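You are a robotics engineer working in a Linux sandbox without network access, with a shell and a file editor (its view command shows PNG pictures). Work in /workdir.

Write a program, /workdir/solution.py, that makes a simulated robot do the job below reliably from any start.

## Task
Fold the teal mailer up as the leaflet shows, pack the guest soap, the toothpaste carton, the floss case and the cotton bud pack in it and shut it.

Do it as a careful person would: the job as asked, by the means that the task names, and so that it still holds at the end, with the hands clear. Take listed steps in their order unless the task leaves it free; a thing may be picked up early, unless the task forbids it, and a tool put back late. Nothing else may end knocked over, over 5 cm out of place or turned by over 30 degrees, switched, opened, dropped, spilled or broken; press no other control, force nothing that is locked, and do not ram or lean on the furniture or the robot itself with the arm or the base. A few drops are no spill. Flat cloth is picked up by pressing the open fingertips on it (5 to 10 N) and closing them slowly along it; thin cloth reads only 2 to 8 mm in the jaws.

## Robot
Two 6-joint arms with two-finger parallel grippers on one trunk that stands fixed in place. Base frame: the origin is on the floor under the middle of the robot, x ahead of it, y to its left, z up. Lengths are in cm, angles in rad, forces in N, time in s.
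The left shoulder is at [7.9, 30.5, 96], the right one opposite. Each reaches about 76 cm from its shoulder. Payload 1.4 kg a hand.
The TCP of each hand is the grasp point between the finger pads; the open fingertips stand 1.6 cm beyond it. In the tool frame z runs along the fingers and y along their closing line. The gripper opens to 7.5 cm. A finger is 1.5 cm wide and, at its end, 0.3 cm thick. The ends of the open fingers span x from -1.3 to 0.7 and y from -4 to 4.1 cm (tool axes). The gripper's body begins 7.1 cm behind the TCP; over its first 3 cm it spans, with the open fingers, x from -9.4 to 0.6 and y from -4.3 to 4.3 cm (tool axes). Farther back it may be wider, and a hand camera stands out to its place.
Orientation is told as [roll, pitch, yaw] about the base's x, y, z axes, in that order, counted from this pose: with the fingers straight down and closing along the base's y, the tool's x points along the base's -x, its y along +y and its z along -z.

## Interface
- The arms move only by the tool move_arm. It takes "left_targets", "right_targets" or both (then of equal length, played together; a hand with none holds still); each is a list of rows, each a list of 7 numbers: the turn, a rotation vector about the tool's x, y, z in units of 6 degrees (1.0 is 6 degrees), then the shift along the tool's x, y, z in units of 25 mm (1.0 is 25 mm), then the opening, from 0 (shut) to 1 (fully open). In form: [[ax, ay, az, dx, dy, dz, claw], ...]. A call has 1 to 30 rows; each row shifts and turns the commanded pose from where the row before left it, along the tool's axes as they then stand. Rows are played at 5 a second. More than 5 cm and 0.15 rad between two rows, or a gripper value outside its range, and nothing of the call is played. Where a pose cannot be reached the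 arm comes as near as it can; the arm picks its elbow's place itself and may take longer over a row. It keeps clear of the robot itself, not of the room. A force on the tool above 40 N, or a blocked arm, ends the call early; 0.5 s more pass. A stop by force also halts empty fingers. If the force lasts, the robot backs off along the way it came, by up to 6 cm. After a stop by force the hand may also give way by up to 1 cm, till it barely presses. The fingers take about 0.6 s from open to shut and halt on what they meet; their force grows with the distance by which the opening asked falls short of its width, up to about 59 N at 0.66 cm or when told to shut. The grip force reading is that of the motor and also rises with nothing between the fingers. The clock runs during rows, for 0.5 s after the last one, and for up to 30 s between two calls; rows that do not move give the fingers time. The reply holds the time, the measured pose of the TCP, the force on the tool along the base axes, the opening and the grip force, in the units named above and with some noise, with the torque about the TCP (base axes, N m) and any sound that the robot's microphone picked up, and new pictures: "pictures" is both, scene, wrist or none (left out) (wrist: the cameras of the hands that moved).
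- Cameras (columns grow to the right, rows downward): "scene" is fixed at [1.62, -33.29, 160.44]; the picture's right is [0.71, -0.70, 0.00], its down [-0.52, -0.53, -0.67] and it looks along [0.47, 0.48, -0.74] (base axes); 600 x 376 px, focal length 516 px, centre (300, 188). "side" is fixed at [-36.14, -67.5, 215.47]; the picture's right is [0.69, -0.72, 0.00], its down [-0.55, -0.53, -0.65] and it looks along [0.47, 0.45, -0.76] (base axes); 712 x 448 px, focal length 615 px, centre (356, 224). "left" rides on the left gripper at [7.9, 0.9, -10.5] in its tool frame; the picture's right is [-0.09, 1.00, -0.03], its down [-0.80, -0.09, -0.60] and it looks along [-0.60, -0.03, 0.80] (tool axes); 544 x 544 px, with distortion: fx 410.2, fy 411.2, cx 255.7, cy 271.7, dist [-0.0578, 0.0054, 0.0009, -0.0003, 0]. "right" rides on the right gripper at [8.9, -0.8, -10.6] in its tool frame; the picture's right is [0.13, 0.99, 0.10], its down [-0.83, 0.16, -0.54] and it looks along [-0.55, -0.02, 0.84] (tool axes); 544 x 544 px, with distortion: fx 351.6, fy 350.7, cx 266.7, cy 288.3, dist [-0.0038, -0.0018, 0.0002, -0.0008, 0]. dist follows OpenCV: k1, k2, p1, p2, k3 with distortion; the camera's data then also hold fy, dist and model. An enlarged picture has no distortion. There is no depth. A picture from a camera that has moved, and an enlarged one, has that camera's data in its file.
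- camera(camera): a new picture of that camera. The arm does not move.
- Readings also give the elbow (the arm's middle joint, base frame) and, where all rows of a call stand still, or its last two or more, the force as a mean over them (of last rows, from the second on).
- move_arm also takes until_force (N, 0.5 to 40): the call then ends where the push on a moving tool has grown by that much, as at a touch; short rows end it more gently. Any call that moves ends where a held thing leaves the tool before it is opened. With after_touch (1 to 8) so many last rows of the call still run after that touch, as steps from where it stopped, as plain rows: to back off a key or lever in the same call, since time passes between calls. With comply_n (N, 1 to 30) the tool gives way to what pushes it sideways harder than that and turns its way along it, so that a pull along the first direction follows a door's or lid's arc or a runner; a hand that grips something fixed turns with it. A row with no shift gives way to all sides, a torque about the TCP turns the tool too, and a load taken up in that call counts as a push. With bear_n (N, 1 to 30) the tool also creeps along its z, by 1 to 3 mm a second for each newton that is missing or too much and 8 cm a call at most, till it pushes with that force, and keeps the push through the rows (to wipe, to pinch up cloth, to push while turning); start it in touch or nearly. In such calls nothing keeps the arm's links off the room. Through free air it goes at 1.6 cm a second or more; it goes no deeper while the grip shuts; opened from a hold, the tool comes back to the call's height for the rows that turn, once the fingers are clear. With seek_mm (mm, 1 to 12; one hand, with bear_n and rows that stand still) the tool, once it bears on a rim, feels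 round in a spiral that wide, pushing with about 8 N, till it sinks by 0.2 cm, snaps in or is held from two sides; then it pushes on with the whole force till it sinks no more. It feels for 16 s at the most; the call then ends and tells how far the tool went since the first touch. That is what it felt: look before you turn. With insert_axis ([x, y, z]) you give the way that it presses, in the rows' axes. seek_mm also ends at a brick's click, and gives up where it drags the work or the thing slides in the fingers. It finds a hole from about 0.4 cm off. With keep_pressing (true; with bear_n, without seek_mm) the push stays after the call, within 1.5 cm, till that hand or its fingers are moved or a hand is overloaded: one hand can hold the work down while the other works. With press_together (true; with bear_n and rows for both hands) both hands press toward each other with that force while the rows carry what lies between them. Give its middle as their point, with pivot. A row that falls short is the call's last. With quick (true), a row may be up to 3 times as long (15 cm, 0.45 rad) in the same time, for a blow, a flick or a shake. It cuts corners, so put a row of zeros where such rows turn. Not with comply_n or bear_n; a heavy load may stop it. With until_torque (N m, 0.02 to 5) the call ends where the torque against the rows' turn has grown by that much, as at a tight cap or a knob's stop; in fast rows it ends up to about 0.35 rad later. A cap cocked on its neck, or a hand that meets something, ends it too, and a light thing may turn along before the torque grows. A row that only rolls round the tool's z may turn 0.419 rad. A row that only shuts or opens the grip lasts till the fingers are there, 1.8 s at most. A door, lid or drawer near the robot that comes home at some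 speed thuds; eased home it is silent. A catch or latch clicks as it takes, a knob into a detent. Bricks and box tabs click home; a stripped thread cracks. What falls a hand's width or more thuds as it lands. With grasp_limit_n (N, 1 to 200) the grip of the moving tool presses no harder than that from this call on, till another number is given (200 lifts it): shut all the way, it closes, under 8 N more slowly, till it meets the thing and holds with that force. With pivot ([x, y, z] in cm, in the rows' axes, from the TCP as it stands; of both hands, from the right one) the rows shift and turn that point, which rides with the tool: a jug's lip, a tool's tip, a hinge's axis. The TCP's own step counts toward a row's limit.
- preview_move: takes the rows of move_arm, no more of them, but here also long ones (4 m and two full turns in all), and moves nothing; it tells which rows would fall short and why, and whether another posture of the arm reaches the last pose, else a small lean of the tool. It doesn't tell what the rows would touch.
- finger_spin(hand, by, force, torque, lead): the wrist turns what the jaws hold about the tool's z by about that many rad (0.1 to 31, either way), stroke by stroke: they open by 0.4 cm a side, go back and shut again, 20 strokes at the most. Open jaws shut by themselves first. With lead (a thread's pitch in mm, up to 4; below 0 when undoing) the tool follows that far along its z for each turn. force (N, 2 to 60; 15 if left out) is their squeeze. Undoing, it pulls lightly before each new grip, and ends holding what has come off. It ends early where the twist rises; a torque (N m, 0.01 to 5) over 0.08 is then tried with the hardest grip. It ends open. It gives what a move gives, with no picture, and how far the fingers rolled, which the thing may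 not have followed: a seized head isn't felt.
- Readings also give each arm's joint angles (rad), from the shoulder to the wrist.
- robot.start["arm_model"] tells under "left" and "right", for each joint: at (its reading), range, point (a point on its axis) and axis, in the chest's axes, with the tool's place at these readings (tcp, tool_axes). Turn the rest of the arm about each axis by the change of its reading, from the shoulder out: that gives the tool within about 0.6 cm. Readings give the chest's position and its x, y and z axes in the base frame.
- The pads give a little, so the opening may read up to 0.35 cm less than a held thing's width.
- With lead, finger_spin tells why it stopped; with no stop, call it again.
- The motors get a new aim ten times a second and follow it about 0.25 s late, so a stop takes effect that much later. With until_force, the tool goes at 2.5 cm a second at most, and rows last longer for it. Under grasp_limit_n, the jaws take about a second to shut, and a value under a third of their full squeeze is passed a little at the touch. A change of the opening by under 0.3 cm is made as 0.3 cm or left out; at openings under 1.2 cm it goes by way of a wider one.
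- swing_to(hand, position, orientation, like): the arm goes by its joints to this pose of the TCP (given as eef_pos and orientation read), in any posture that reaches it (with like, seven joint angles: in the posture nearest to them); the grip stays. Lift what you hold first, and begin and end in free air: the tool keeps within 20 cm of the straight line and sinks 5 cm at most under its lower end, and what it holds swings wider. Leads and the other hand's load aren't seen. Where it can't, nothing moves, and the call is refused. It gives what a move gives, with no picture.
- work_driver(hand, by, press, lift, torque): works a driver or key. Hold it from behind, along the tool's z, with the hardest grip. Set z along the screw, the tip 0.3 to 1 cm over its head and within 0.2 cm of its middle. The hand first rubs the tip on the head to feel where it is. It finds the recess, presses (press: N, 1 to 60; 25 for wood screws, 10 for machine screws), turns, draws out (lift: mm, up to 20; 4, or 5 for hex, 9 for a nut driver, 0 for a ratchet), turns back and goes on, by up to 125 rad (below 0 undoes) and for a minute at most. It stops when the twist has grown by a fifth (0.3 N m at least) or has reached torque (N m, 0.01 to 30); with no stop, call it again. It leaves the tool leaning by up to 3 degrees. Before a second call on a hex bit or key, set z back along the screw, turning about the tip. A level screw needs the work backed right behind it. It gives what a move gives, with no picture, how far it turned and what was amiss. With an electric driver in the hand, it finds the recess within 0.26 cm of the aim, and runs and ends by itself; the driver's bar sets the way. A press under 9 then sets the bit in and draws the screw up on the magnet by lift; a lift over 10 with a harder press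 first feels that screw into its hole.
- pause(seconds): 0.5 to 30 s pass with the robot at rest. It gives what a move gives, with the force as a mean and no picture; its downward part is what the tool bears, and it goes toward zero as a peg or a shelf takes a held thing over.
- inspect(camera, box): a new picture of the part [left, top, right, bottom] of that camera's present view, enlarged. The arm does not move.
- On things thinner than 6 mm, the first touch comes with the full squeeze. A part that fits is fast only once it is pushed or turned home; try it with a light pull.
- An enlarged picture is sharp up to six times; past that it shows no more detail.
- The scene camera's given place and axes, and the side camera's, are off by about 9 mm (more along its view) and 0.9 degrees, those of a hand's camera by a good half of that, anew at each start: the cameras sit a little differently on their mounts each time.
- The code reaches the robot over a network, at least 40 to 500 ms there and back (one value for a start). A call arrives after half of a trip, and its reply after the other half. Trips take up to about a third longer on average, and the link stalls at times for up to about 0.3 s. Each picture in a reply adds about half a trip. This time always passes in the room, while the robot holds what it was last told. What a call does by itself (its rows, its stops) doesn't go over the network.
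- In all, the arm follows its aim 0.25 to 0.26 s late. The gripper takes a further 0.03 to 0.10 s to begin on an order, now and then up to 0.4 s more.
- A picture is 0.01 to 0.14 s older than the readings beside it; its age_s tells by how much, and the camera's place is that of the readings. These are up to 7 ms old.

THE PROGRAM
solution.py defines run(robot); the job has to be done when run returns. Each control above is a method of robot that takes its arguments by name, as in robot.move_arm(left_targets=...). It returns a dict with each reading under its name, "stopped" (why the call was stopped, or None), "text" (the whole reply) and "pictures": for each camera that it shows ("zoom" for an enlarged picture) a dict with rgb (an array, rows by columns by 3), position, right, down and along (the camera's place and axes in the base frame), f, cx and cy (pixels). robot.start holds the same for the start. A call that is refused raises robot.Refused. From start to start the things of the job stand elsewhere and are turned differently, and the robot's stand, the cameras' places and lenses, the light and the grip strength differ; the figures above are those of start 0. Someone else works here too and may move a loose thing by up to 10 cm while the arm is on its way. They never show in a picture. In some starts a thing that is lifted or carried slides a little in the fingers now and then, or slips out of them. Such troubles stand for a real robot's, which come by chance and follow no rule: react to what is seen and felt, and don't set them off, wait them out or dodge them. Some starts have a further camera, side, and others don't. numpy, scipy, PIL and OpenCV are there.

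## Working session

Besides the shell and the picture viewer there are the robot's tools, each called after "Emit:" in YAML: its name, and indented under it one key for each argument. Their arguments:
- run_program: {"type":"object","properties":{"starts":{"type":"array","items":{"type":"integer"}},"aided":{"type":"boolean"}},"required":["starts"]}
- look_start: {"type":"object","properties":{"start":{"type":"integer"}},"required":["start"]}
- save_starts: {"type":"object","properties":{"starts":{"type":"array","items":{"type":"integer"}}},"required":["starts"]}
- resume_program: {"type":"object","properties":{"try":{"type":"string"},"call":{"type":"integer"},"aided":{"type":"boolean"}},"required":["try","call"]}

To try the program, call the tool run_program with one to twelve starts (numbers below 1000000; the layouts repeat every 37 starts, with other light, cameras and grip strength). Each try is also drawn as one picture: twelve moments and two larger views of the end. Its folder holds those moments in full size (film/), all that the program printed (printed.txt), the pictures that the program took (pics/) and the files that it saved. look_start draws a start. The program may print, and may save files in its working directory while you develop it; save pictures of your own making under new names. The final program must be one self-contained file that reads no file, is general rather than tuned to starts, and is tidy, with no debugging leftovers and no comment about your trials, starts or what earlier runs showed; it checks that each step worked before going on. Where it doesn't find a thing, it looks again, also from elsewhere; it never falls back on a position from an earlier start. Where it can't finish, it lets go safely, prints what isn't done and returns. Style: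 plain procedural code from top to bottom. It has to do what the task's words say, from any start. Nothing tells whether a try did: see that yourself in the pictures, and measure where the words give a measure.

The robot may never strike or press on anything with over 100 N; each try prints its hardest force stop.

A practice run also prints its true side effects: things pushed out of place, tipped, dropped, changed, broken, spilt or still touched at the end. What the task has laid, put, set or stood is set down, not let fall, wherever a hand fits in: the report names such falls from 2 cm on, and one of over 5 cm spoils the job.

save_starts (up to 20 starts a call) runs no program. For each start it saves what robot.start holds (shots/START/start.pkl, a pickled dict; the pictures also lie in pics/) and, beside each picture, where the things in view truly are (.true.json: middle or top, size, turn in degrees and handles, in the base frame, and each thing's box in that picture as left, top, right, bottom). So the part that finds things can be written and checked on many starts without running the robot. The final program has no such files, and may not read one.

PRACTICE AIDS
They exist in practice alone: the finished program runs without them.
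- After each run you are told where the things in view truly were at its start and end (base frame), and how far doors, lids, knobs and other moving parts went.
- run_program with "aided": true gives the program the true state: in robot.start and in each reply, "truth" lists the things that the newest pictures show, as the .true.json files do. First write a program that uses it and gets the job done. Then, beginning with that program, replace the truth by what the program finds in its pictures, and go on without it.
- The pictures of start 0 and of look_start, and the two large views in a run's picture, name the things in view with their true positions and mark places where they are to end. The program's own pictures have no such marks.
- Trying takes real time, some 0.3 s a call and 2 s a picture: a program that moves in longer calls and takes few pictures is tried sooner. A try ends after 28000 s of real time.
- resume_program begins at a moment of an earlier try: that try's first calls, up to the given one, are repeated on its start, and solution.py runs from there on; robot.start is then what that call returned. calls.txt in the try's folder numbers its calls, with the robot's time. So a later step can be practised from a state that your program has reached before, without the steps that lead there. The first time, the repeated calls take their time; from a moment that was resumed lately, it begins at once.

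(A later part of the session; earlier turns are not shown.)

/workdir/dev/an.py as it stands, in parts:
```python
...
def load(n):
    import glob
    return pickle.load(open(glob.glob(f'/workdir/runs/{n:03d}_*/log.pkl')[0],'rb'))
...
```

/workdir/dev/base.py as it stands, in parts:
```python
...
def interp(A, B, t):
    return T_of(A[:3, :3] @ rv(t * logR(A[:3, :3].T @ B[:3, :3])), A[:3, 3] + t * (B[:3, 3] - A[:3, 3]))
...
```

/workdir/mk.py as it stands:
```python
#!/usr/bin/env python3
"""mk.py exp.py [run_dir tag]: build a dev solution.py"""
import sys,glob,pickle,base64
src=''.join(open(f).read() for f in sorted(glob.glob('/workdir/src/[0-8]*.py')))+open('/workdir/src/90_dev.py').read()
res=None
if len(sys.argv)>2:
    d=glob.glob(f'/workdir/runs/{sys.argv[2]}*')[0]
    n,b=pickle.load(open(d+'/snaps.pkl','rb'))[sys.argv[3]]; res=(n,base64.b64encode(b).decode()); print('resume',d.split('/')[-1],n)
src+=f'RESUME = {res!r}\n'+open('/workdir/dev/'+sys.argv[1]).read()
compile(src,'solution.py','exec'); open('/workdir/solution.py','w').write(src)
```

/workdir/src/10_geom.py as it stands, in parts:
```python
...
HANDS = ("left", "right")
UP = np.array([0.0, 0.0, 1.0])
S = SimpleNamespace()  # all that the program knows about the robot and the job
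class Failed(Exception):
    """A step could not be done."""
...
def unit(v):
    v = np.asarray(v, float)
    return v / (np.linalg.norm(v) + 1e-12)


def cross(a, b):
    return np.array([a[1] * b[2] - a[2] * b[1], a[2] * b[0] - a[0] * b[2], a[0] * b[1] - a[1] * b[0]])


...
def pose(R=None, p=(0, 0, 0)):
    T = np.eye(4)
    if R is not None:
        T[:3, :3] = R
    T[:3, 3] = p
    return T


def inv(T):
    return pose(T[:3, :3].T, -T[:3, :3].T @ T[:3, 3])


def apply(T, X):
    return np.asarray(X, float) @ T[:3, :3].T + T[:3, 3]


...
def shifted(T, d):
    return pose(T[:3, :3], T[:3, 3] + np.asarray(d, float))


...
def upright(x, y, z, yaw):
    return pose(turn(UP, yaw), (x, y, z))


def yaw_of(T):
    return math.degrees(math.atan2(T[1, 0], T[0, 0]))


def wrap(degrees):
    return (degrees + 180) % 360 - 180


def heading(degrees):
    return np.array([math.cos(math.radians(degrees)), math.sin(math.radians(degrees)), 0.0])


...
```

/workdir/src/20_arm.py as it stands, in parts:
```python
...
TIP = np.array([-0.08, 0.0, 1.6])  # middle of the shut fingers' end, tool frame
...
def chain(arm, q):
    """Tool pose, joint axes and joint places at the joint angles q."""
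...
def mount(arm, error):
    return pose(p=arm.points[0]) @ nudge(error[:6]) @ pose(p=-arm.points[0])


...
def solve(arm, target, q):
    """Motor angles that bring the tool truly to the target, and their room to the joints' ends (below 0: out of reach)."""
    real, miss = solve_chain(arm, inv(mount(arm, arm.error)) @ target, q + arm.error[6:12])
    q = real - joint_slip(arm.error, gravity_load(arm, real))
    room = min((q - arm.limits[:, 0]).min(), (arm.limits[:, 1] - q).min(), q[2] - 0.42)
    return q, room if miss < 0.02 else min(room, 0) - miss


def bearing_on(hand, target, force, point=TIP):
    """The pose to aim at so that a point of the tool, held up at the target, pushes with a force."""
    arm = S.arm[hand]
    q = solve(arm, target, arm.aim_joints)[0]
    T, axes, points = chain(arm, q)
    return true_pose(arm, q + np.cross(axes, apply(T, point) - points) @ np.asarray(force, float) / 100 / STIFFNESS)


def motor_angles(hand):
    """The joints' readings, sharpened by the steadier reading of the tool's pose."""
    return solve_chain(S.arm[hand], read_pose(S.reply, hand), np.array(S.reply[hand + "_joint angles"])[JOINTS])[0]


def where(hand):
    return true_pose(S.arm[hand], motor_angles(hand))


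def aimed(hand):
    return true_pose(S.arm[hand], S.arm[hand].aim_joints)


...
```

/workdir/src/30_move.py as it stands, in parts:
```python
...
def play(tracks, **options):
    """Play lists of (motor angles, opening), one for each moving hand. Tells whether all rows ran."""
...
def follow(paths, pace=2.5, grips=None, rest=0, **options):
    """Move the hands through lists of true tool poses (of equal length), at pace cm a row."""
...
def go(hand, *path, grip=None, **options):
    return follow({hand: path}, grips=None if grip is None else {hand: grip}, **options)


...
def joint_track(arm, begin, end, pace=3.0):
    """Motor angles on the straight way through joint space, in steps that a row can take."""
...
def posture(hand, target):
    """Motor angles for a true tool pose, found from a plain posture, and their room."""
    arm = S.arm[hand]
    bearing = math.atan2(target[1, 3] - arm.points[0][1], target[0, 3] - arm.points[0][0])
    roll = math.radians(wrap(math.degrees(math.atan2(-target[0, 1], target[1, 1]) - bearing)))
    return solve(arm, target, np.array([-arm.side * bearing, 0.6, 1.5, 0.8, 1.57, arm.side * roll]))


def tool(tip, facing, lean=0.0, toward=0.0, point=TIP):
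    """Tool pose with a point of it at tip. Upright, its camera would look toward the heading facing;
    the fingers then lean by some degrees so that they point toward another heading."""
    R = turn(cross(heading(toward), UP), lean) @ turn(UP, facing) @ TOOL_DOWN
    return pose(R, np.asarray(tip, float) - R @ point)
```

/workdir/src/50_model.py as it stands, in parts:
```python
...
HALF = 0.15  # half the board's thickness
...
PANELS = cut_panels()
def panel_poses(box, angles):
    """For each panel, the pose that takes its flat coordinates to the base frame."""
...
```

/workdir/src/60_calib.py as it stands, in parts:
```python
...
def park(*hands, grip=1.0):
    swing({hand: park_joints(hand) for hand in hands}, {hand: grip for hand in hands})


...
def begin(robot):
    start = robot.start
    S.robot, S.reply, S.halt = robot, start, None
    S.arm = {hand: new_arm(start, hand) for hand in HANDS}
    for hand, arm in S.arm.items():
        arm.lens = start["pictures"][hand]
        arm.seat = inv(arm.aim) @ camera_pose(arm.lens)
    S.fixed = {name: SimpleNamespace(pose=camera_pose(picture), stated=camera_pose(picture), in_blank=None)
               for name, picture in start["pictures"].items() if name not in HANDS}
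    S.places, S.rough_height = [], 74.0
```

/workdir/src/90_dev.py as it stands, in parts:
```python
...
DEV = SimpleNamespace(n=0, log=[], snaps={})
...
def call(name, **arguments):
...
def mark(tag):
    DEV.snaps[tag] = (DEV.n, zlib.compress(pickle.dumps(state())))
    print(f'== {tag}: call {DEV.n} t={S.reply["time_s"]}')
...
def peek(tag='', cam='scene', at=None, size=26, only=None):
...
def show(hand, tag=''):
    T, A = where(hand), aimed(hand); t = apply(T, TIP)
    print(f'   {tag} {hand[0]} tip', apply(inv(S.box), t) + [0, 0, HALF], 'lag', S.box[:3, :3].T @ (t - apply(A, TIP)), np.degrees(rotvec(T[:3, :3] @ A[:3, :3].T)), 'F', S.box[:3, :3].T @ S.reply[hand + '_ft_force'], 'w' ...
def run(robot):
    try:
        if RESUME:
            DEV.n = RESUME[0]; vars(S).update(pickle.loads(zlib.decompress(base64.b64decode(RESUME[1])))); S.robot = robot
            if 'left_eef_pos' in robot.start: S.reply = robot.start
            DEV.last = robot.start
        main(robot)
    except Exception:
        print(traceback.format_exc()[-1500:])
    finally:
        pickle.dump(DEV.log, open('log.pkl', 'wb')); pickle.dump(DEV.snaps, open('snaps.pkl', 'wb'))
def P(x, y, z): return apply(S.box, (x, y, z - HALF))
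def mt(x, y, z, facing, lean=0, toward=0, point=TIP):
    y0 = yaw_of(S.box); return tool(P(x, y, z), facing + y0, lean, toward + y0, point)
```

View /workdir/m.png

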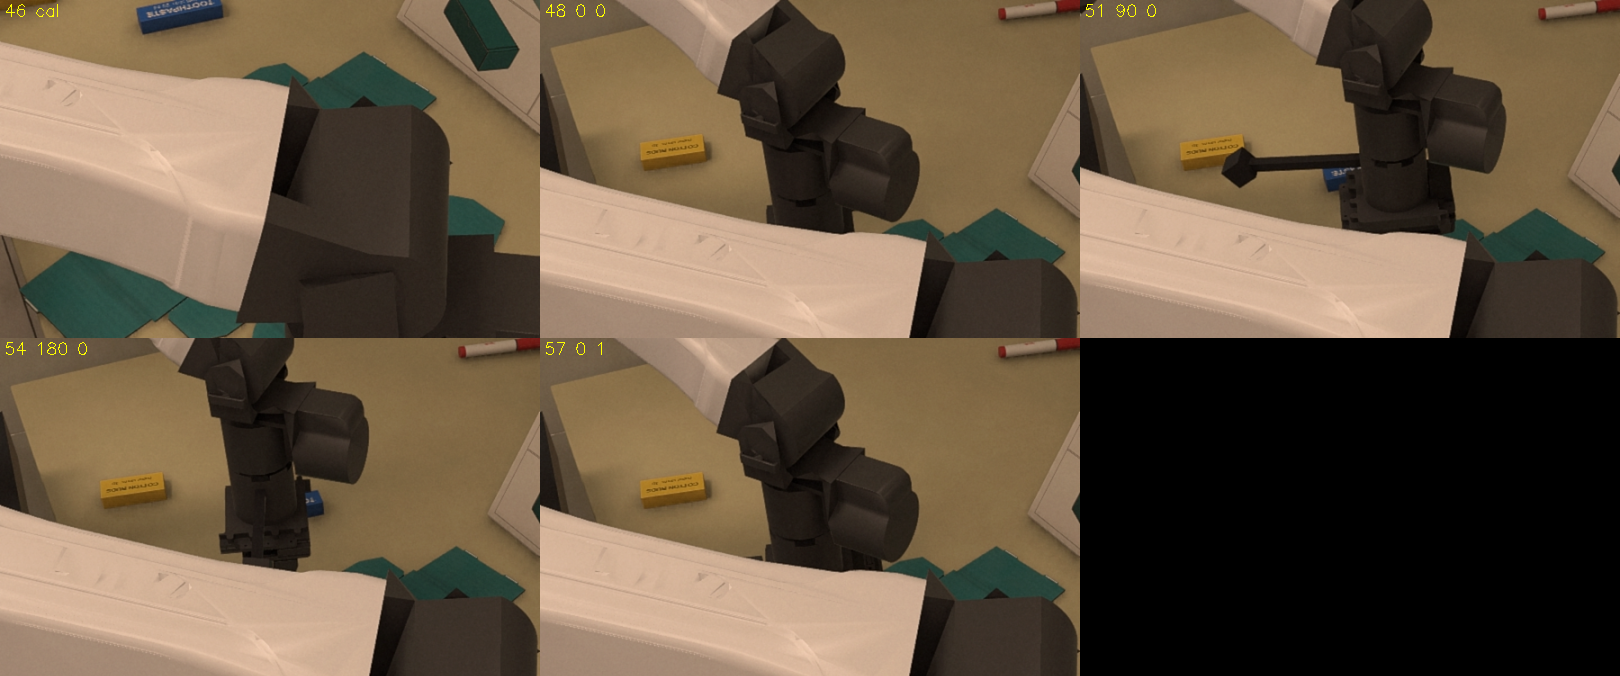

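```bash
cd /workdir && cat > dev/k4.py <<'EOF'
import pickle,numpy as np,sys
np.set_printoptions(precision=1,suppress=True,linewidth=200)
smp=pickle.load(open('/workdir/dev/coll.pkl','rb'))
y=np.array([s[2] for s in smp])
def frames(k):
    T=np.array([s[k][0] for s in smp]);ax=np.array([s[k][1] for s in smp]);pts=np.array([s[k][2] for s in smp])
    wr=T[:,:3,:3]@np.array([-4.4,0,-16.6])+T[:,:3,3]; n=wr-pts[:,3]; n-=ax[:,4]*(n*ax[:,4]).sum(1)[:,None]; n/=np.linalg.norm(n,axis=1)[:,None]
    fo=pts[:,3]-pts[:,2]; fo/=np.linalg.norm(fo,axis=1)[:,None]
    m=ax[:,4]*np.sign((ax[:,4]*fo).sum(1).mean()); print('sign',k,np.sign((ax[:,4]*fo).sum(1).mean()))
    R1=np.stack([m,np.cross(n,m),n],-1); R2=np.stack([fo,R1[:,:,1],np.cross(fo,R1[:,:,1])],-1)
    return np.stack([T[:,:3,:3],R1,R2],1),np.stack([T[:,:3,3],wr,pts[:,3]],1)
F=[frames(0),frames(1)]
rng=np.random.default_rng(int(sys.argv[1]))
P0=[(0,0,1),(-1,0,-2),(-3,0,-4),(-8,0,-6),(-1,3,-8),(-1,-3,-8),(-8,3,-8),(-8,-3,-8),(-4,4,-10),(-4,-4,-10),(-4.4,0,-12),(-4.4,0,-16.7),(8.4,0,-10.5),(4,0,-11),(-1,3,-10),(-8,-3,-10),(-1,-3,-10),(-8,3,-10)]
P1=[(4,0,0),(8,1,1),(8,-1,1),(8,1,-1),(8,-1,-1),(-3,0,0),(0,2,-7),(0,-2,-7),(3,0,-4),(-3,0,-4)]
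P2=[(0,2,0),(0,-2,0),(-5,0,0),(-10,0,0),(-15,0,0)]
P=np.array(P0+P1+P2,float); P+=rng.normal(0,0.2,P.shape); fr=np.array([0]*len(P0)+[1]*len(P1)+[2]*len(P2))
r=np.full(len(P),2.0); r[:3]=1; K=len(P)
def world(f,i=slice(None)): return np.einsum('nkij,kj->nki',f[0][i][:,fr],P)+f[1][i][:,fr]
mP=np.zeros_like(P);vP=mP.copy();mr=np.zeros_like(r);vr=mr.copy()
for it in range(1500):
    if it%100==0:
        A,B=world(F[0]),world(F[1]); d=(np.linalg.norm(A[:,:,None]-B[:,None],axis=-1)-r[:,None]-r[None]).min((1,2))
        pool=np.where((y==1)|(d<2))[0]
    i=rng.choice(pool,300); A,B=world(F[0],i),world(F[1],i)
    V=A[:,:,None]-B[:,None]; N=np.linalg.norm(V,axis=-1); D=N-r[:,None]-r[None]
    tau=max(0.1,0.8*(1-it/1000)); dm=D.min((1,2)); w=np.exp(-(D-dm[:,None,None])/tau); w/=w.sum((1,2))[:,None,None]
    g=np.where(y[i]==1,1/(1+np.exp(-(dm+0.1)/0.25))-0.3/(1+np.exp((dm+1.3)/0.25)),-1/(1+np.exp((dm-0.1)/0.25)))
    W=w*g[:,None,None]; U=V/N[...,None]*W[...,None]
    gP=np.einsum('nki,nkij->kj',U.sum(2),F[0][0][i][:,fr])-np.einsum('nki,nkij->kj',U.sum(1),F[1][0][i][:,fr]); gr=-W.sum((0,1))-W.sum((0,2))
    lr=0.05*(1-it/1600)
    mP=.9*mP+.1*gP;vP=.99*vP+.01*gP**2;P-=lr*mP/(np.sqrt(vP)+0.3); mr=.9*mr+.1*gr;vr=.99*vr+.01*gr**2;r-=lr*mr/(np.sqrt(vr)+0.3); r=np.maximum(r,0)
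A,B=world(F[0]),world(F[1]); D=(np.linalg.norm(A[:,:,None]-B[:,None],axis=-1)-r[:,None]-r[None]); d=D.min((1,2))
print('hit',np.percentile(d[y==1],[0,5,25,50,75,90,95,99,100])); print('free',np.percentile(d[y==0],[0,0.3,1,2,5,10]))
use=np.bincount(np.concatenate([np.unravel_index(k.argmin(),k.shape) for k in D[y==1]]),minlength=K)
for k in range(K): print(fr[k],P[k],round(r[k],1),use[k])
EOF
time python3 dev/k4.py 0
```

```text
sign 0 1.0
sign 1 -1.0
hit [-1.2 -0.9 -0.6 -0.4 -0.2  0.   0.2  0.6  1.2]
free [-0.8 -0.2 -0.1  0.   0.2  0.5]
0 [-0.6 -0.1  0.6] 0.0 0
0 [-1.  -0.7 -1.9] 0.0 0
0 [-1.8 -1.2 -5.4] 0.9 3
0 [-10.2   1.   -7.6] 0.1 13
0 [-2.   4.4 -7.6] 0.0 2
0 [-2.2 -2.4 -8.7] 0.0 0
0 [-8.2  5.  -8.2] 0.0 10
0 [-9.2 -3.8 -8.6] 0.2 9
0 [ -5.2   3.2 -11.7] 0.0 7
0 [ -3.8  -2.6 -12.4] 0.0 1
0 [ -4.7   1.  -14.9] 2.4 25
0 [ -4.5  -0.  -17. ] 3.2 37
0 [  9.7   0.  -12.7] 0.5 46
0 [  3.8   0.  -12.6] 0.3 10
0 [ -0.5   0.4 -11.8] 0.0 2
0 [ -7.5  -2.8 -12.7] 0.0 4
0 [-2.  -1.7 -9.6] 0.0 0
0 [ -9.1   1.9 -11. ] 0.0 8
1 [ 5.3  0.1 -0.5] 3.0 68
1 [8.  1.1 1. ] 1.9 196
1 [ 7.9 -0.8  1.6] 1.8 134
1 [ 6.8 -0.1 -2.3] 2.8 112
1 [ 7.9 -1.6 -0. ] 1.6 87
1 [-1.  -1.1  0.8] 2.1 6
1 [ 1.1  1.2 -5.8] 3.4 41
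1 [ 0.5 -1.1 -4.7] 3.5 24
1 [ 2.3  0.3 -5.9] 3.4 10
1 [-1.3  0.5 -3.8] 3.3 8
2 [0.  1.6 1.4] 3.1 15
2 [ 0.7 -1.9  0.8] 3.0 13
2 [-4.5 -0.2 -0.4] 3.9 12
2 [-10.2  -0.3  -0.1] 1.9 6
2 [-16.3  -0.9  -0.6] 2.6 5
real	0m19.105s
user	0m17.815s
sys	0m1.368s
```

```bash
cd /workdir && cat > src/55_room.py <<'EOF'
# ---------------------------------------------------------------- keeping clear

FINGER_CUTS = [(1.6, -0.7, 0.22), (-1.0, -3.1, 0.65), (-3.5, -5.5, 1.55), (-5.3, -9.4, 2.3)]  # z, back edge, thickness
BODY_BALLS = np.array([(x, y, -8.0, 1.5) for x in (-8.1, -4.4, -0.7) for y in (-3.1, 0, 3.1)] + [(-4.4, 0, z, 3.1) for z in (-11, -14, -17)]
                      + [(x, 0, -12.6, 0.8) for x in (0, 2, 4, 6)] + [(9.0, 0, -11.8, 2.0)])
WRIST_BALLS = np.array([(3.5, 0, 0, 3.2), (7.0, 0, 0, 3.5), (6.5, 0, -2.5, 2.9), (0.5, 1.2, -5.5, 3.6), (0.5, -1.2, -5.5, 3.6)])


def finger_balls():
    z = np.array([1.45, 0.7, -0.2, -1.2, -2.4, -3.7, -5.2])
    back, thick = (np.interp(-z, [-cut[0] for cut in FINGER_CUTS], [cut[i] for cut in FINGER_CUTS]) for i in (1, 2))
    return np.array([(x, t / 2, h, t / 2) for h, b, t in zip(z, back, thick)
                     for x in np.linspace(b + t / 2, 0.55 - t / 2, 2 + int(-b / 2))])


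FINGER_BALLS = finger_balls()


def arm_balls(hand, q, opening):
    """Balls (x, y, z, radius) that fill an arm; those of the fingers come first."""
    arm = S.arm[hand]
    T, axes, points = chain(arm, q + arm.error[6:12])
    finger = FINGER_BALLS + (0, 3.75 * opening, 0, 0)
    gripper = np.vstack([finger, finger * (1, -1, 1, 1), BODY_BALLS])
    wrist, out = apply(T, (-4.4, 0, -16.6)), axes[4] * arm.side
    down = unit(wrist - points[3] - out * (out @ (wrist - points[3])))
    links = [(*(a + t * (b - a)), 3.8) for a, b in ((points[3], points[2]), (points[2], points[1])) for t in np.linspace(0, 1, 6)]
    balls = np.vstack([np.c_[apply(T, gripper[:, :3]), gripper[:, 3]],
                       np.c_[WRIST_BALLS[:, :3] @ np.array([out, cross(down, out), down]) + wrist, WRIST_BALLS[:, 3]], links])
    balls[:, :3] = apply(mount(arm, arm.error), balls[:, :3])
    return balls


def panel_gaps(balls, poses):
    """For each panel, how far the nearest of some balls is from it."""
    gaps = {}
    for name, T in poses.items():
        p, outline = (balls[:, :3] - T[:3, 3]) @ T[:3, :3], PANELS[name].outline
        beside = np.maximum(0, np.maximum(outline.min(0) - p[:, :2], p[:, :2] - outline.max(0)))
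        gaps[name] = (np.sqrt((beside ** 2).sum(1) + p[:, 2] ** 2) - balls[:, 3]).min() - HALF
    return gaps


def ball_gap(a, b):
    return (np.linalg.norm(a[:, None, :3] - b[None, :, :3], axis=2) - a[:, None, 3] - b[None, :, 3]).min()


def other(hand):
    return HANDS[hand == "left"]


def gaps(hand, q, opening):
    """How far an arm is from the mailer, the other arm, the things on the table, the leaflet and the trunk."""
    balls, mate = arm_balls(hand, q, opening), S.arm[other(hand)]
    near = balls[:-6]
    return np.array([min(panel_gaps(near, panel_poses(S.box, S.angles)).values()),
                     ball_gap(balls, arm_balls(other(hand), mate.aim_joints, mate.grip)),
                     (near[:, 2] - near[:, 3]).min() - S.table - 2.5,
                     (np.maximum(62 - near[:, 0], near[:, 2] - S.table - 34) - near[:, 3]).min(),
                     (np.maximum(near[:, 0] - 12, near[:, 2] - 104) - near[:, 3]).min()])


def free_way(hand, begin, end, opening, need):
    count = 2 + int(np.abs((end - begin) * (45, 45, 35, 25, 20, 13)).max() / 2.5)
    return all((gaps(hand, begin + (end - begin) * t, opening) >= need).all()
               for t in sorted(np.linspace(0, 1, count + 1)[1:-1], key=lambda t: abs(t - 0.5)))


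def travel(hand, goal, grip=None, rest=0):
    """Move a hand to motor angles on a way that is clear of everything."""
    arm, rng = S.arm[hand], np.random.default_rng(0)
    begin, opening = arm.aim_joints, arm.grip if grip is None else grip
    wide = max(opening, arm.grip)
    need = np.minimum(2.0, np.minimum(gaps(hand, begin, wide), gaps(hand, goal, wide)) - 0.3)
    ways = [[goal]]
    for spread in np.repeat([0.15, 0.3, 0.5], 40):
        lifted = [np.clip(q + rng.normal((-0.4 * spread, -spread, 0, 0, 0, 0), spread), *(arm.limits + (0.05, -0.05)).T) for q in (begin, goal)]
        ways += [[(lifted[0] + lifted[1]) / 2, goal], lifted + [goal]]
    for way in ways:
        if all(q[2] > 0.45 and (gaps(hand, q, wide) >= need).all() for q in way[:-1]) and all(
                free_way(hand, a, b, wide, need) for a, b in zip([begin] + way, way)):
            track = [q for a, b in zip([begin] + way, way) for q in joint_track(arm, a, b)] + [goal] * rest
            if not play({hand: [(q, opening) for q in track]}):
                raise Failed(f"the {hand} arm was stopped on its way: {S.halt}")
            return
    raise Failed(f"there is no clear way for the {hand} arm")


def reach(hand, target, grip=None, back=5.0):
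    """Bring a hand to a pose; it comes the last centimetres along its fingers."""
    q, room = posture(hand, target @ pose(p=(0, 0, -back)))
    if room < 0:
        raise Failed(f"the {hand} hand cannot reach {np.round(target[:3, 3], 1)}")
    travel(hand, q, grip)
    go(hand, target, pace=1.5)


def withdraw(hand, back=5.0, grip=None):
    """Draw a hand back along its fingers."""
    go(hand, where(hand) @ pose(p=(0, 0, -back)), pace=1.5, grip=grip)


EOF
python3 - <<'EOF'
s=open('/workdir/src/60_calib.py').read()
s=s.replace("S.places, S.rough_height = [], 74.0","S.places, S.rough_height, S.angles = [], 74.0, {}")
open('/workdir/src/60_calib.py','w').write(s)
s=open('/workdir/src/90_dev.py').read()
s=s.replace("            DEV.last = robot.start\n","            DEV.last = robot.start\n            if not hasattr(S, 'angles'): S.angles = {}\n")
s=s[:s.index("def P(x, y, z)")]+'''def P(x, y, z): return apply(S.box, (x, y, z - HALF))
def V(x, y, z): return S.box[:3, :3] @ np.array([x, y, z], float)
def mt(x, y, z, facing, lean=0, toward=0, point=TIP):
    y0 = yaw_of(S.box); return tool(P(x, y, z), facing + y0, lean, toward + y0, point)
def cheat(tag='', at=None, size=22, cam=None, only=None):
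    cam = cam or max(S.fixed, key=lambda c: seen_share(c, apply(S.box, (0, 3, 3) if at is None else at)))
    m, a = peek(tag, cam, at, size, only)
    if m:
        if not hasattr(S, 'gauge'): S.gauge = S.box[:3, 3] - m['centre']
        S.box = upright(m['centre'][0] + S.gauge[0], m['centre'][1] + S.gauge[1], S.box[2, 3], m['yaw'])
    S.angles.update(a); return a
def seen_share(c, X):
    b = np.vstack([arm_balls(h, S.arm[h].aim_joints, S.arm[h].grip) for h in HANDS]); e = S.fixed[c].pose[:3, 3]
    pts = X + np.array([(i, j, 0) for i in (-8, 0, 8) for j in (-8, 0, 8)]); d = pts - e; d /= np.linalg.norm(d, axis=1)[:, None]
    v = b[:, :3] - e; t = v @ d.T
    return (np.sqrt(np.maximum((v * v).sum(1)[:, None] - t * t, 0)) > b[:, 3:]).all(0).sum()
def clear(hand, tag=''):
    arm = S.arm[hand]; q = motor_angles(hand); b = arm_balls(hand, q, arm.grip)
    g = panel_gaps(b[2 * len(FINGER_BALLS):], panel_poses(S.box, S.angles)); k = min(g, key=g.get)
    print(f'   {tag} {hand[0]} body-{k} {g[k]:.1f} mate {gaps(hand, q, arm.grip)[1]:.1f} room {solve(arm, aimed(hand), q)[1]:.2f}')
'''
open('/workdir/src/90_dev.py','w').write(s)
EOF
cat > dev/x7.py <<'EOF'
def drag(target, force=4):
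    turn_by = wrap(yaw_of(target) - yaw_of(S.box)); pivot = np.array([0, 2, 0.0]); a, b = apply(S.box, pivot), apply(target, pivot)
    def poses(t):
        c = a + t * (b - a) + (0, 0, HALF); h = 90 + turn_by * (t - 0.5)
        return {hand: tool(c + 9.3 * S.arm[hand].side * heading(h), -30 * S.arm[hand].side, 20, -50 * S.arm[hand].side) for hand in HANDS}
    for hand, T in poses(0).items(): reach(hand, shifted(T, (0, 0, 1)), 0.0)
    follow({h: [T] for h, T in poses(0).items()}, pace=0.4)
    follow({h: [bearing_on(h, poses(t)[h], (0, 0, -force)) for t in np.linspace(0, 1, 8)] for h in HANDS}, pace=0.6, rest=2)
    S.box = target
    for h in HANDS: show(h); clear(h)
    follow({h: [shifted(where(h), (0, 0, 0.3)), shifted(where(h), (0, 0, 5))] for h in HANDS}, pace=1)
def main(robot):
    cheat('start')
    for k in range(3):
        drag(upright(41, 7, S.box[2, 3], 180)); cheat('dragged')
    mark('A')
EOF
./mk.py x7.py 016 cal
```

```text
resume 016_start12 45
```

Emit:
resume_program:
  try: "016_start12"
  call: 45
  aided: true

```text
start 12: the program ran to its end; ended at 126 s after 25 calls; force stops 0; side effects: none; picture: runs/017_start12/film.png
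truly, at the start (base frame, cm): teal mailer middle [43.4, -0.2, 73.6], turned -156.0 degrees; guest soap middle [31.8, -34.0, 74.5], turned 145.0 degrees; teal mailer inside top [43.6, -0.6, 73.8], turned -156.0 degrees; toothpaste carton middle [44.9, 27.2, 74.5], turned 177.0 degrees; floss case middle [40.2, -30.4, 74.3], turned -172.0 degrees; cotton bud pack middle [28.5, 38.1, 74.4], turned 172.0 degrees; teal mailer right front ear middle [28.3, 2.8, 73.6], turned to -0.0 degrees (shut 90.0, open 0.0); teal mailer front wall middle [39.8, 8.0, 73.6], turned to 0.0 degrees (shut 90.0, open 0.0); teal mailer right back ear middle [35.4, -13.3, 73.6], turned to 0.0 degrees (shut 90.0, open 0.0); teal mailer right wall top middle [28.0, -6.9, 73.6], turned to 0.0 degrees (shut 90.0, open 0.0); teal mailer right outer wall middle [31.1, -5.6, 73.6], turned to -0.0 degrees (shut 90.0, open 0.0); teal mailer right inner wall middle [25.0, -8.3, 73.6], turned to 0.0 degrees (shut 90.0, open 0.0); teal mailer right lid wing middle [40.1, -21.1, 73.6], turned to 0.0 degrees (shut 90.0, open 0.0); teal mailer back wall middle [47.0, -8.4, 73.6], turned to -0.0 degrees (shut 90.0, open 0.0); teal mailer left front ear middle [51.4, 13.0, 73.6], turned to -0.0 degrees (shut 90.0, open 0.0); teal mailer lid middle [50.5, -16.4, 73.6], turned to -0.0 degrees (shut 90.0, open 0.0)
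truly, at the end (base frame, cm): teal mailer middle [41.3, 5.5, 73.6], turned -171.0 degrees; guest soap middle [31.8, -34.0, 74.5], turned 145.0 degrees; teal mailer inside top [41.3, 5.1, 73.8], turned -171.0 degrees; toothpaste carton middle [44.9, 27.2, 74.5], turned 177.0 degrees; floss case middle [40.2, -30.4, 74.3], turned -172.0 degrees; cotton bud pack middle [28.5, 38.1, 74.4], turned 172.0 degrees; teal mailer front wall middle [39.9, 14.3, 73.6], turned to 0.0 degrees (shut 90.0, open 0.0); teal mailer back wall middle [42.7, -3.3, 73.6], turned to -0.0 degrees (shut 90.0, open 0.0); teal mailer lid middle [44.0, -12.0, 73.6], turned to 0.0 degrees (shut 90.0, open 0.0); teal mailer right back ear middle [30.2, -5.2, 73.6], turned to 0.0 degrees (shut 90.0, open 0.0); teal mailer right lid wing middle [32.7, -13.9, 73.6], turned to 0.0 degrees (shut 90.0, open 0.0); teal mailer left front ear middle [52.4, 16.2, 73.6], turned to 0.0 degrees (shut 90.0, open 0.0); teal mailer right front ear middle [27.4, 12.3, 73.6], turned to 0.0 degrees (shut 90.0, open 0.0); teal mailer tuck flap middle [45.3, -20.3, 73.6], turned to -0.0 degrees (shut 90.0, open 0.0); teal mailer left outer wall middle [54.5, 7.6, 73.6], turned to 0.0 degrees (shut 90.0, open 0.0); teal mailer left back ear middle [55.1, -1.2, 73.6], turned to 0.0 degrees (shut 90.0, open 0.0)
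truly, parts that move: teal mailer right front ear turns from 90 (shut) to 0 (open) degrees: -0 at the start, -0 to -0 on the way, 0 at the end; teal mailer front wall turns from 90 (shut) to 0 (open) degrees: 0 at the start, 0 to 0 on the way, 0 at the end; teal mailer right back ear turns from 90 (shut) to 0 (open) degrees: 0 at the start, 0 to 0 on the way, 0 at the end; teal mailer right wall top turns from 90 (shut) to 0 (open) degrees: 0 at the start, 0 to 0 on the way, -0 at the end; teal mailer right outer wall turns from 90 (shut) to 0 (open) degrees: -0 at the start, -0 to -0 on the way, 0 at the end; teal mailer right inner wall turns from 90 (shut) to 0 (open) degrees: 0 at the start, 0 to 0 on the way, 0 at the end; teal mailer right lid wing turns from 90 (shut) to 0 (open) degrees: 0 at the start, 0 to 0 on the way, 0 at the end; teal mailer back wall turns from 90 (shut) to 0 (open) degrees: -0 at the start, -0 to -0 on the way, -0 at the end
[46] start ([43.4, -0.2, 73.6], -156.0, 0) {}
    l tip [-2.43 -5.69  0.66] lag [-1.34  1.99  1.34] [-3.9  -2.64 -0.56] F [1.1 1.7 3.8] w 0.0
    l body-front 7.7 mate 8.4 room 1.18
    r tip [-0.   12.03  0.65] lag [-2.96 -0.06  1.45] [ 0.4  -5.96 -1.08] F [-2.7 -0.   4. ] w 0.0
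    r body-right wing 7.6 mate 8.7 room 1.15
[54] dragged ([41.7, 4.4, 73.6], -167.0, 0) {}
    l tip [-1.23 -5.89  0.67] lag [-1.01  1.93  1.3 ] [-3.46 -1.73 -0.29] F [-0.4  1.1  5.6] w 0.0
    l body-front 7.7 mate 8.0 room 1.14
    r tip [-1.   12.27  0.66] lag [-3.09  0.05  1.49] [ 0.3  -6.   -0.83] F [-2.4  1.1  4.7] w 0.0
    r body-right wing 7.6 mate 8.9 room 1.18
[62] dragged ([41.4, 5.2, 73.6], -170.0, 0) {}
    l tip [-1.16 -6.02  0.63] lag [-1.18  1.83  1.26] [-3.36 -2.1  -0.21] F [1.4 2.5 5.6] w 0.0
    l body-front 7.7 mate 8.0 room 1.12
    r tip [-1.28 12.39  0.67] lag [-3.13  0.15  1.51] [-0.01 -6.04 -1.03] F [-2.5  1.2  4.9] w 0.0
    r body-right wing 7.6 mate 9.0 room 1.19
[70] dragged ([41.3, 5.5, 73.6], -171.0, 0) {}
== A: call 70 t=125.7
```

```bash
cd /workdir && cat > dev/lib.py <<'EOF'
def settle(goals, rounds=3, mask=(1, 1, 0), close=0.15):
    for _ in range(rounds):
        misses = {hand: (apply(T, TIP) - apply(where(hand), TIP)) * mask for hand, T in goals.items()}
        if max(np.linalg.norm(m) for m in misses.values()) < close: return
        follow({hand: [shifted(aimed(hand), m * min(1, 2 / (np.linalg.norm(m) + 1e-9)))] for hand, m in misses.items()}, pace=0.6, rest=1)
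def drag(target, force=3.5):
    turn_by = wrap(yaw_of(target) - yaw_of(S.box)); pivot = np.array([0, 2, 0.0]); a, b = apply(S.box, pivot), apply(target, pivot)
    def poses(t):
        c = a + t * (b - a) + (0, 0, HALF + 0.25); h = 90 + turn_by * (t - 0.5)
        return {hand: tool(c + 9.3 * S.arm[hand].side * heading(h), -30 * S.arm[hand].side, 20, -50 * S.arm[hand].side) for hand in HANDS}
    for hand, T in poses(0).items(): reach(hand, shifted(T, (0, 0, 1)), 0.0)
    follow({h: [T, bearing_on(h, T, (0, 0, -force))] for h, T in poses(0).items()}, pace=0.4)
    start = {h: apply(where(h), TIP) - apply(poses(0)[h], TIP) for h in HANDS}
    follow({h: [bearing_on(h, poses(t)[h], force * (0.4 * unit(poses(t)[h][:3, 3] - poses(t - 0.1)[h][:3, 3]) - UP)) for t in np.linspace(0.1, 1, 8)] for h in HANDS}, pace=0.6, rest=2)
    settle({h: shifted(T, start[h]) for h, T in poses(1).items()})
    S.box = target
    follow({h: [bearing_on(h, where(h), (0, 0, -force)), shifted(where(h), (0, 0, 0.3)), shifted(where(h), (0, 0, 5))] for h in HANDS}, pace=0.8)
def pin(hand, T, force=12):
    reach(hand, shifted(T, (0, 0, 1)), 0.0); go(hand, T, bearing_on(hand, T, (0, 0, -force)), pace=0.5); S.pin = T, force
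def unpin(hand):
    T = where(hand); go(hand, T, shifted(T, (0, 0, 1)), pace=0.6); withdraw(hand, 4)
def frame(name, along):
    p = PANELS[name]; side = np.cross(UP, p.way); L = ((p.outline - p.crease[:2]) @ p.way[:2]).max()
    return p.crease + along * np.abs(side), p.way, L, abs(np.ptp(p.outline @ side[:2]))
def lift(hand, name, along, facing, N, top, L=None, root=None):
    c, w, L0, _ = frame(name, along); L = L or L0
    if root is not None: c = c - w * root; L = L + root
    F = lambda d, z: mt(*(c + (d + 0.2) * w + z * UP), facing)
    W, h = V(*w), other(hand); T, f = S.pin
    reach(hand, F(L + 1.2, 0.8), 0.0); go(hand, bearing_on(hand, F(L + 1.2, 0), -2 * UP), bearing_on(hand, F(L, 0), -2 * UP - 1.5 * W), pace=0.3)
    show(hand, 'touch'); d0 = (apply(inv(S.box), apply(where(hand), TIP)) - c) @ w - 0.2; L = d0
    follow({hand: [bearing_on(hand, F(L, 0), -2 * UP - N * W)], h: [bearing_on(h, T, -f * UP + 0.5 * N * W)]}, pace=0.4); show(hand, 'pushed')
    A = np.radians(np.r_[2, 5, np.linspace(10, top, 6)]); n = lambda a: N * np.interp(a, np.radians([15, 45]), [1, 0.4])
    follow({hand: [bearing_on(hand, F(L * math.cos(a), L * math.sin(a)), -n(a) * W + min(0.25 * N, 25 * a) * UP) for a in A], h: [bearing_on(h, T, -f * UP + 0.5 * n(a) * W) for a in A]}, pace=0.25)
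    show(hand, 'up'); clear(hand); cheat(name + ' lifted', c, 16)
    A = np.radians(np.linspace(top, top / 2, 3))
    follow({hand: [F(L * math.cos(a), L * math.sin(a)) for a in A] + [F(L + 1, L * math.sin(A[-1]))], h: [bearing_on(h, T, -f * UP)]}, pace=0.8)
    return cheat(name + ' free', c, 16)
def fold(hand, name, along, facing, end, wait=0, L=None, ff=1.0):
    c, w, L0, length = frame(name, along); L = L or L0; W = V(*w); a0 = math.radians(S.angles.get(name, 20)); r = L - 1.3
    F = lambda d, z: mt(*(c + d * w + z * UP), facing)
    z0 = max(0.4, L * math.sin(a0) - 1.4); path = [F(L + 1, z0), F(L * math.cos(a0) + 0.3, z0)]
    go(hand, *path, pace=0.8); path = []; push = ff * 0.25 * length
    for a in np.linspace(a0, math.radians(80), 7)[1:]:
        path.append(bearing_on(hand, F(L * math.cos(a) + 0.4, z0 + 0.65 * L * (math.sin(a) - math.sin(a0))), -0.6 * push * W))
    def on(a, share=1):
        s, k = math.sin(a), math.cos(a)
        return bearing_on(hand, F(r * k + 0.35 * s, HALF + r * s - 0.15 * k), share * push * (k * UP - s * W))
    go(hand, *path, *[on(a, min(1, a / 2.6)) for a in np.radians(np.linspace(90, end, 7))], pace=0.5, rest=2)
    if wait: call('pause', seconds=wait)
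    show(hand, 'over'); clear(hand); cheat(name + ' over', c, 16)
    go(hand, *[on(a, 0) for a in np.radians(np.linspace(end, 60, 7))], F(L + 0.5, 4.5), pace=1)
    return cheat(name + ' free', c, 16)
EOF
sed -i "s|src+=f'RESUME = {res!r}\\\\n'+open|src+=f'RESUME = {res!r}\\\\n'+open('/workdir/dev/lib.py').read()+open|" mk.py; cat mk.py | tail -2
cat > dev/x7.py <<'EOF'
def main(robot):
    cheat('start')
    for k in range(2):
        drag(upright(41, 7, S.box[2, 3], 180)); cheat('dragged')
    mark('A')
    park('right')
    pin('left', mt(0, 13.5, 0.6, 150, 40, 100), 16); show('left')
    lift('right', 'flap', 0, 180, 10, 45)
    fold('right', 'flap', 0, 180, 140)
    show('left'); mark('flap')
EOF
./mk.py x7.py 016 cal
```

```text
src+=f'RESUME = {res!r}\n'+open('/workdir/dev/lib.py').read()+open('/workdir/dev/'+sys.argv[1]).read()
compile(src,'solution.py','exec'); open('/workdir/solution.py','w').write(src)
resume 016_start12 45
```

Emit:
resume_program:
  try: "016_start12"
  call: 45
  aided: true

```text
start 12: the program ran to its end; ended at 167 s after 41 calls; force stops 0; side effects: kit box lid is still touched; picture: runs/018_start12/film.png
truly, at the start (base frame, cm): teal mailer middle [43.4, -0.2, 73.6], turned -156.0 degrees; guest soap middle [31.8, -34.0, 74.5], turned 145.0 degrees; teal mailer inside top [43.6, -0.6, 73.8], turned -156.0 degrees; toothpaste carton middle [44.9, 27.2, 74.5], turned 177.0 degrees; floss case middle [40.2, -30.4, 74.3], turned -172.0 degrees; cotton bud pack middle [28.5, 38.1, 74.4], turned 172.0 degrees; teal mailer right front ear middle [28.3, 2.8, 73.6], turned to -0.0 degrees (shut 90.0, open 0.0); teal mailer front wall middle [39.8, 8.0, 73.6], turned to 0.0 degrees (shut 90.0, open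 0.0); teal mailer right back ear middle [35.4, -13.3, 73.6], turned to 0.0 degrees (shut 90.0, open 0.0); teal mailer right wall top middle [28.0, -6.9, 73.6], turned to 0.0 degrees (shut 90.0, open 0.0); teal mailer right outer wall middle [31.1, -5.6, 73.6], turned to -0.0 degrees (shut 90.0, open 0.0); teal mailer right inner wall middle [25.0, -8.3, 73.6], turned to 0.0 degrees (shut 90.0, open 0.0); teal mailer right lid wing middle [40.1, -21.1, 73.6], turned to 0.0 degrees (shut 90.0, open 0.0); teal mailer back wall middle [47.0, -8.4, 73.6], turned to -0.0 degrees (shut 90.0, open 0.0); teal mailer left front ear middle [51.4, 13.0, 73.6], turned to -0.0 degrees (shut 90.0, open 0.0); teal mailer lid middle [50.5, -16.4, 73.6], turned to -0.0 degrees (shut 90.0, open 0.0)
truly, at the end (base frame, cm): teal mailer middle [40.5, 6.5, 73.6], turned -174.0 degrees; guest soap middle [31.8, -34.0, 74.5], turned 145.0 degrees; teal mailer inside top [40.6, 6.1, 73.8], turned -174.0 degrees; toothpaste carton middle [44.9, 27.2, 74.5], turned 177.0 degrees; floss case middle [40.2, -30.4, 74.3], turned -172.0 degrees; cotton bud pack middle [28.5, 38.1, 74.4], turned 172.0 degrees; teal mailer back wall middle [41.4, -2.4, 73.6], turned to -0.0 degrees (shut 90.0, open 0.0); teal mailer lid middle [42.2, -11.1, 73.6], turned to 0.0 degrees (shut 90.0, open 0.0); teal mailer tuck flap middle [43.0, -19.5, 73.6], turned to 0.2 degrees (shut 90.0, open 0.0); teal mailer left lid wing middle [53.6, -10.1, 73.6], turned to 0.1 degrees (shut 90.0, open 0.0); teal mailer right lid wing middle [30.8, -12.3, 73.6], turned to 0.1 degrees (shut 90.0, open 0.0); teal mailer left back ear middle [53.9, -1.0, 73.6], turned to 0.2 degrees (shut 90.0, open 0.0); teal mailer right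 back ear middle [28.8, -3.4, 73.6], turned to 0.1 degrees (shut 90.0, open 0.0); teal mailer left outer wall middle [53.9, 7.8, 73.6], turned to 0.0 degrees (shut 90.0, open 0.0); teal mailer right outer wall middle [27.2, 5.3, 73.6], turned to -0.0 degrees (shut 90.0, open 0.0); teal mailer left wall top middle [57.2, 8.2, 73.6], turned to -0.0 degrees (shut 90.0, open 0.0)
truly, parts that move: teal mailer right front ear turns from 90 (shut) to 0 (open) degrees: -0 at the start, -0 to -0 on the way, 0 at the end; teal mailer front wall turns from 90 (shut) to 0 (open) degrees: 0 at the start, 0 to 0 on the way, 0 at the end; teal mailer right back ear turns from 90 (shut) to 0 (open) degrees: 0 at the start, 0 to 0.1 on the way, 0.1 at the end; teal mailer right wall top turns from 90 (shut) to 0 (open) degrees: 0 at the start, 0 to 0 on the way, -0 at the end; teal mailer right outer wall turns from 90 (shut) to 0 (open) degrees: -0 at the start, -0 to -0 on the way, -0 at the end; teal mailer right inner wall turns from 90 (shut) to 0 (open) degrees: 0 at the start, 0 to 0 on the way, 0 at the end; teal mailer right lid wing turns from 90 (shut) to 0 (open) degrees: 0 at the start, 0 to 0.1 on the way, 0.1 at the end; teal mailer back wall turns from 90 (shut) to 0 (open) degrees: -0 at the start, -0 to -0 on the way, -0 at the end
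[46] start ([43.4, -0.2, 73.6], -156.0, 0) {}
[57] dragged ([40.8, 5.6, 73.6], -171.0, 0) {}
[68] dragged ([40.5, 6.6, 73.6], -174.0, 0) {}
== A: call 68 t=122.3
    l tip [-0.03 12.99  0.34] lag [-3.9   6.08  7.35] [-13.66  -7.84  -1.25] F [ 1.81 -0.99 16.7 ] w 0.0
   touch r tip [ 0.13 29.77  0.14] lag [0.01 1.32 0.55] [-2.62 -0.45 -0.13] F [0.87 1.62 2.4 ] w 0.0
   pushed r tip [ 0.17 28.93  0.16] lag [0.01 4.43 0.17] [-9.21 -1.21  0.01] F [-0.38  7.88  3.3 ] w 0.0
   up r tip [ 0.03 25.85  4.6 ] lag [ 0.25  0.09 -0.41] [0.31 0.61 0.2 ] F [-0.81 -0.02 -1.8 ] w 0.0
    r body-flap 12.3 mate 12.1 room 0.69
[78] flap lifted ([40.5, 6.5, 73.6], -174.0, 0) {}
[80] flap free ([40.5, 6.5, 73.6], -174.0, 0) {}
   over r tip [ 0.2  19.25  2.46] lag [0.19 0.17 0.11] [-0.    0.04  0.07] F [ 0.45  0.46 -0.3 ] w 0.0
    r body-lid 10.3 mate 5.8 room 0.72
[84] flap over ([40.5, 6.5, 73.6], -174.0, 0) {}
[86] flap free ([40.5, 6.5, 73.6], -174.0, 0) {}
    l tip [-0.06 12.96  0.34] lag [-3.91  6.15  7.35] [-13.91  -7.57  -0.93] F [ 0.67 -2.28 16.3 ] w 0.0
== flap: call 86 t=167.3
```

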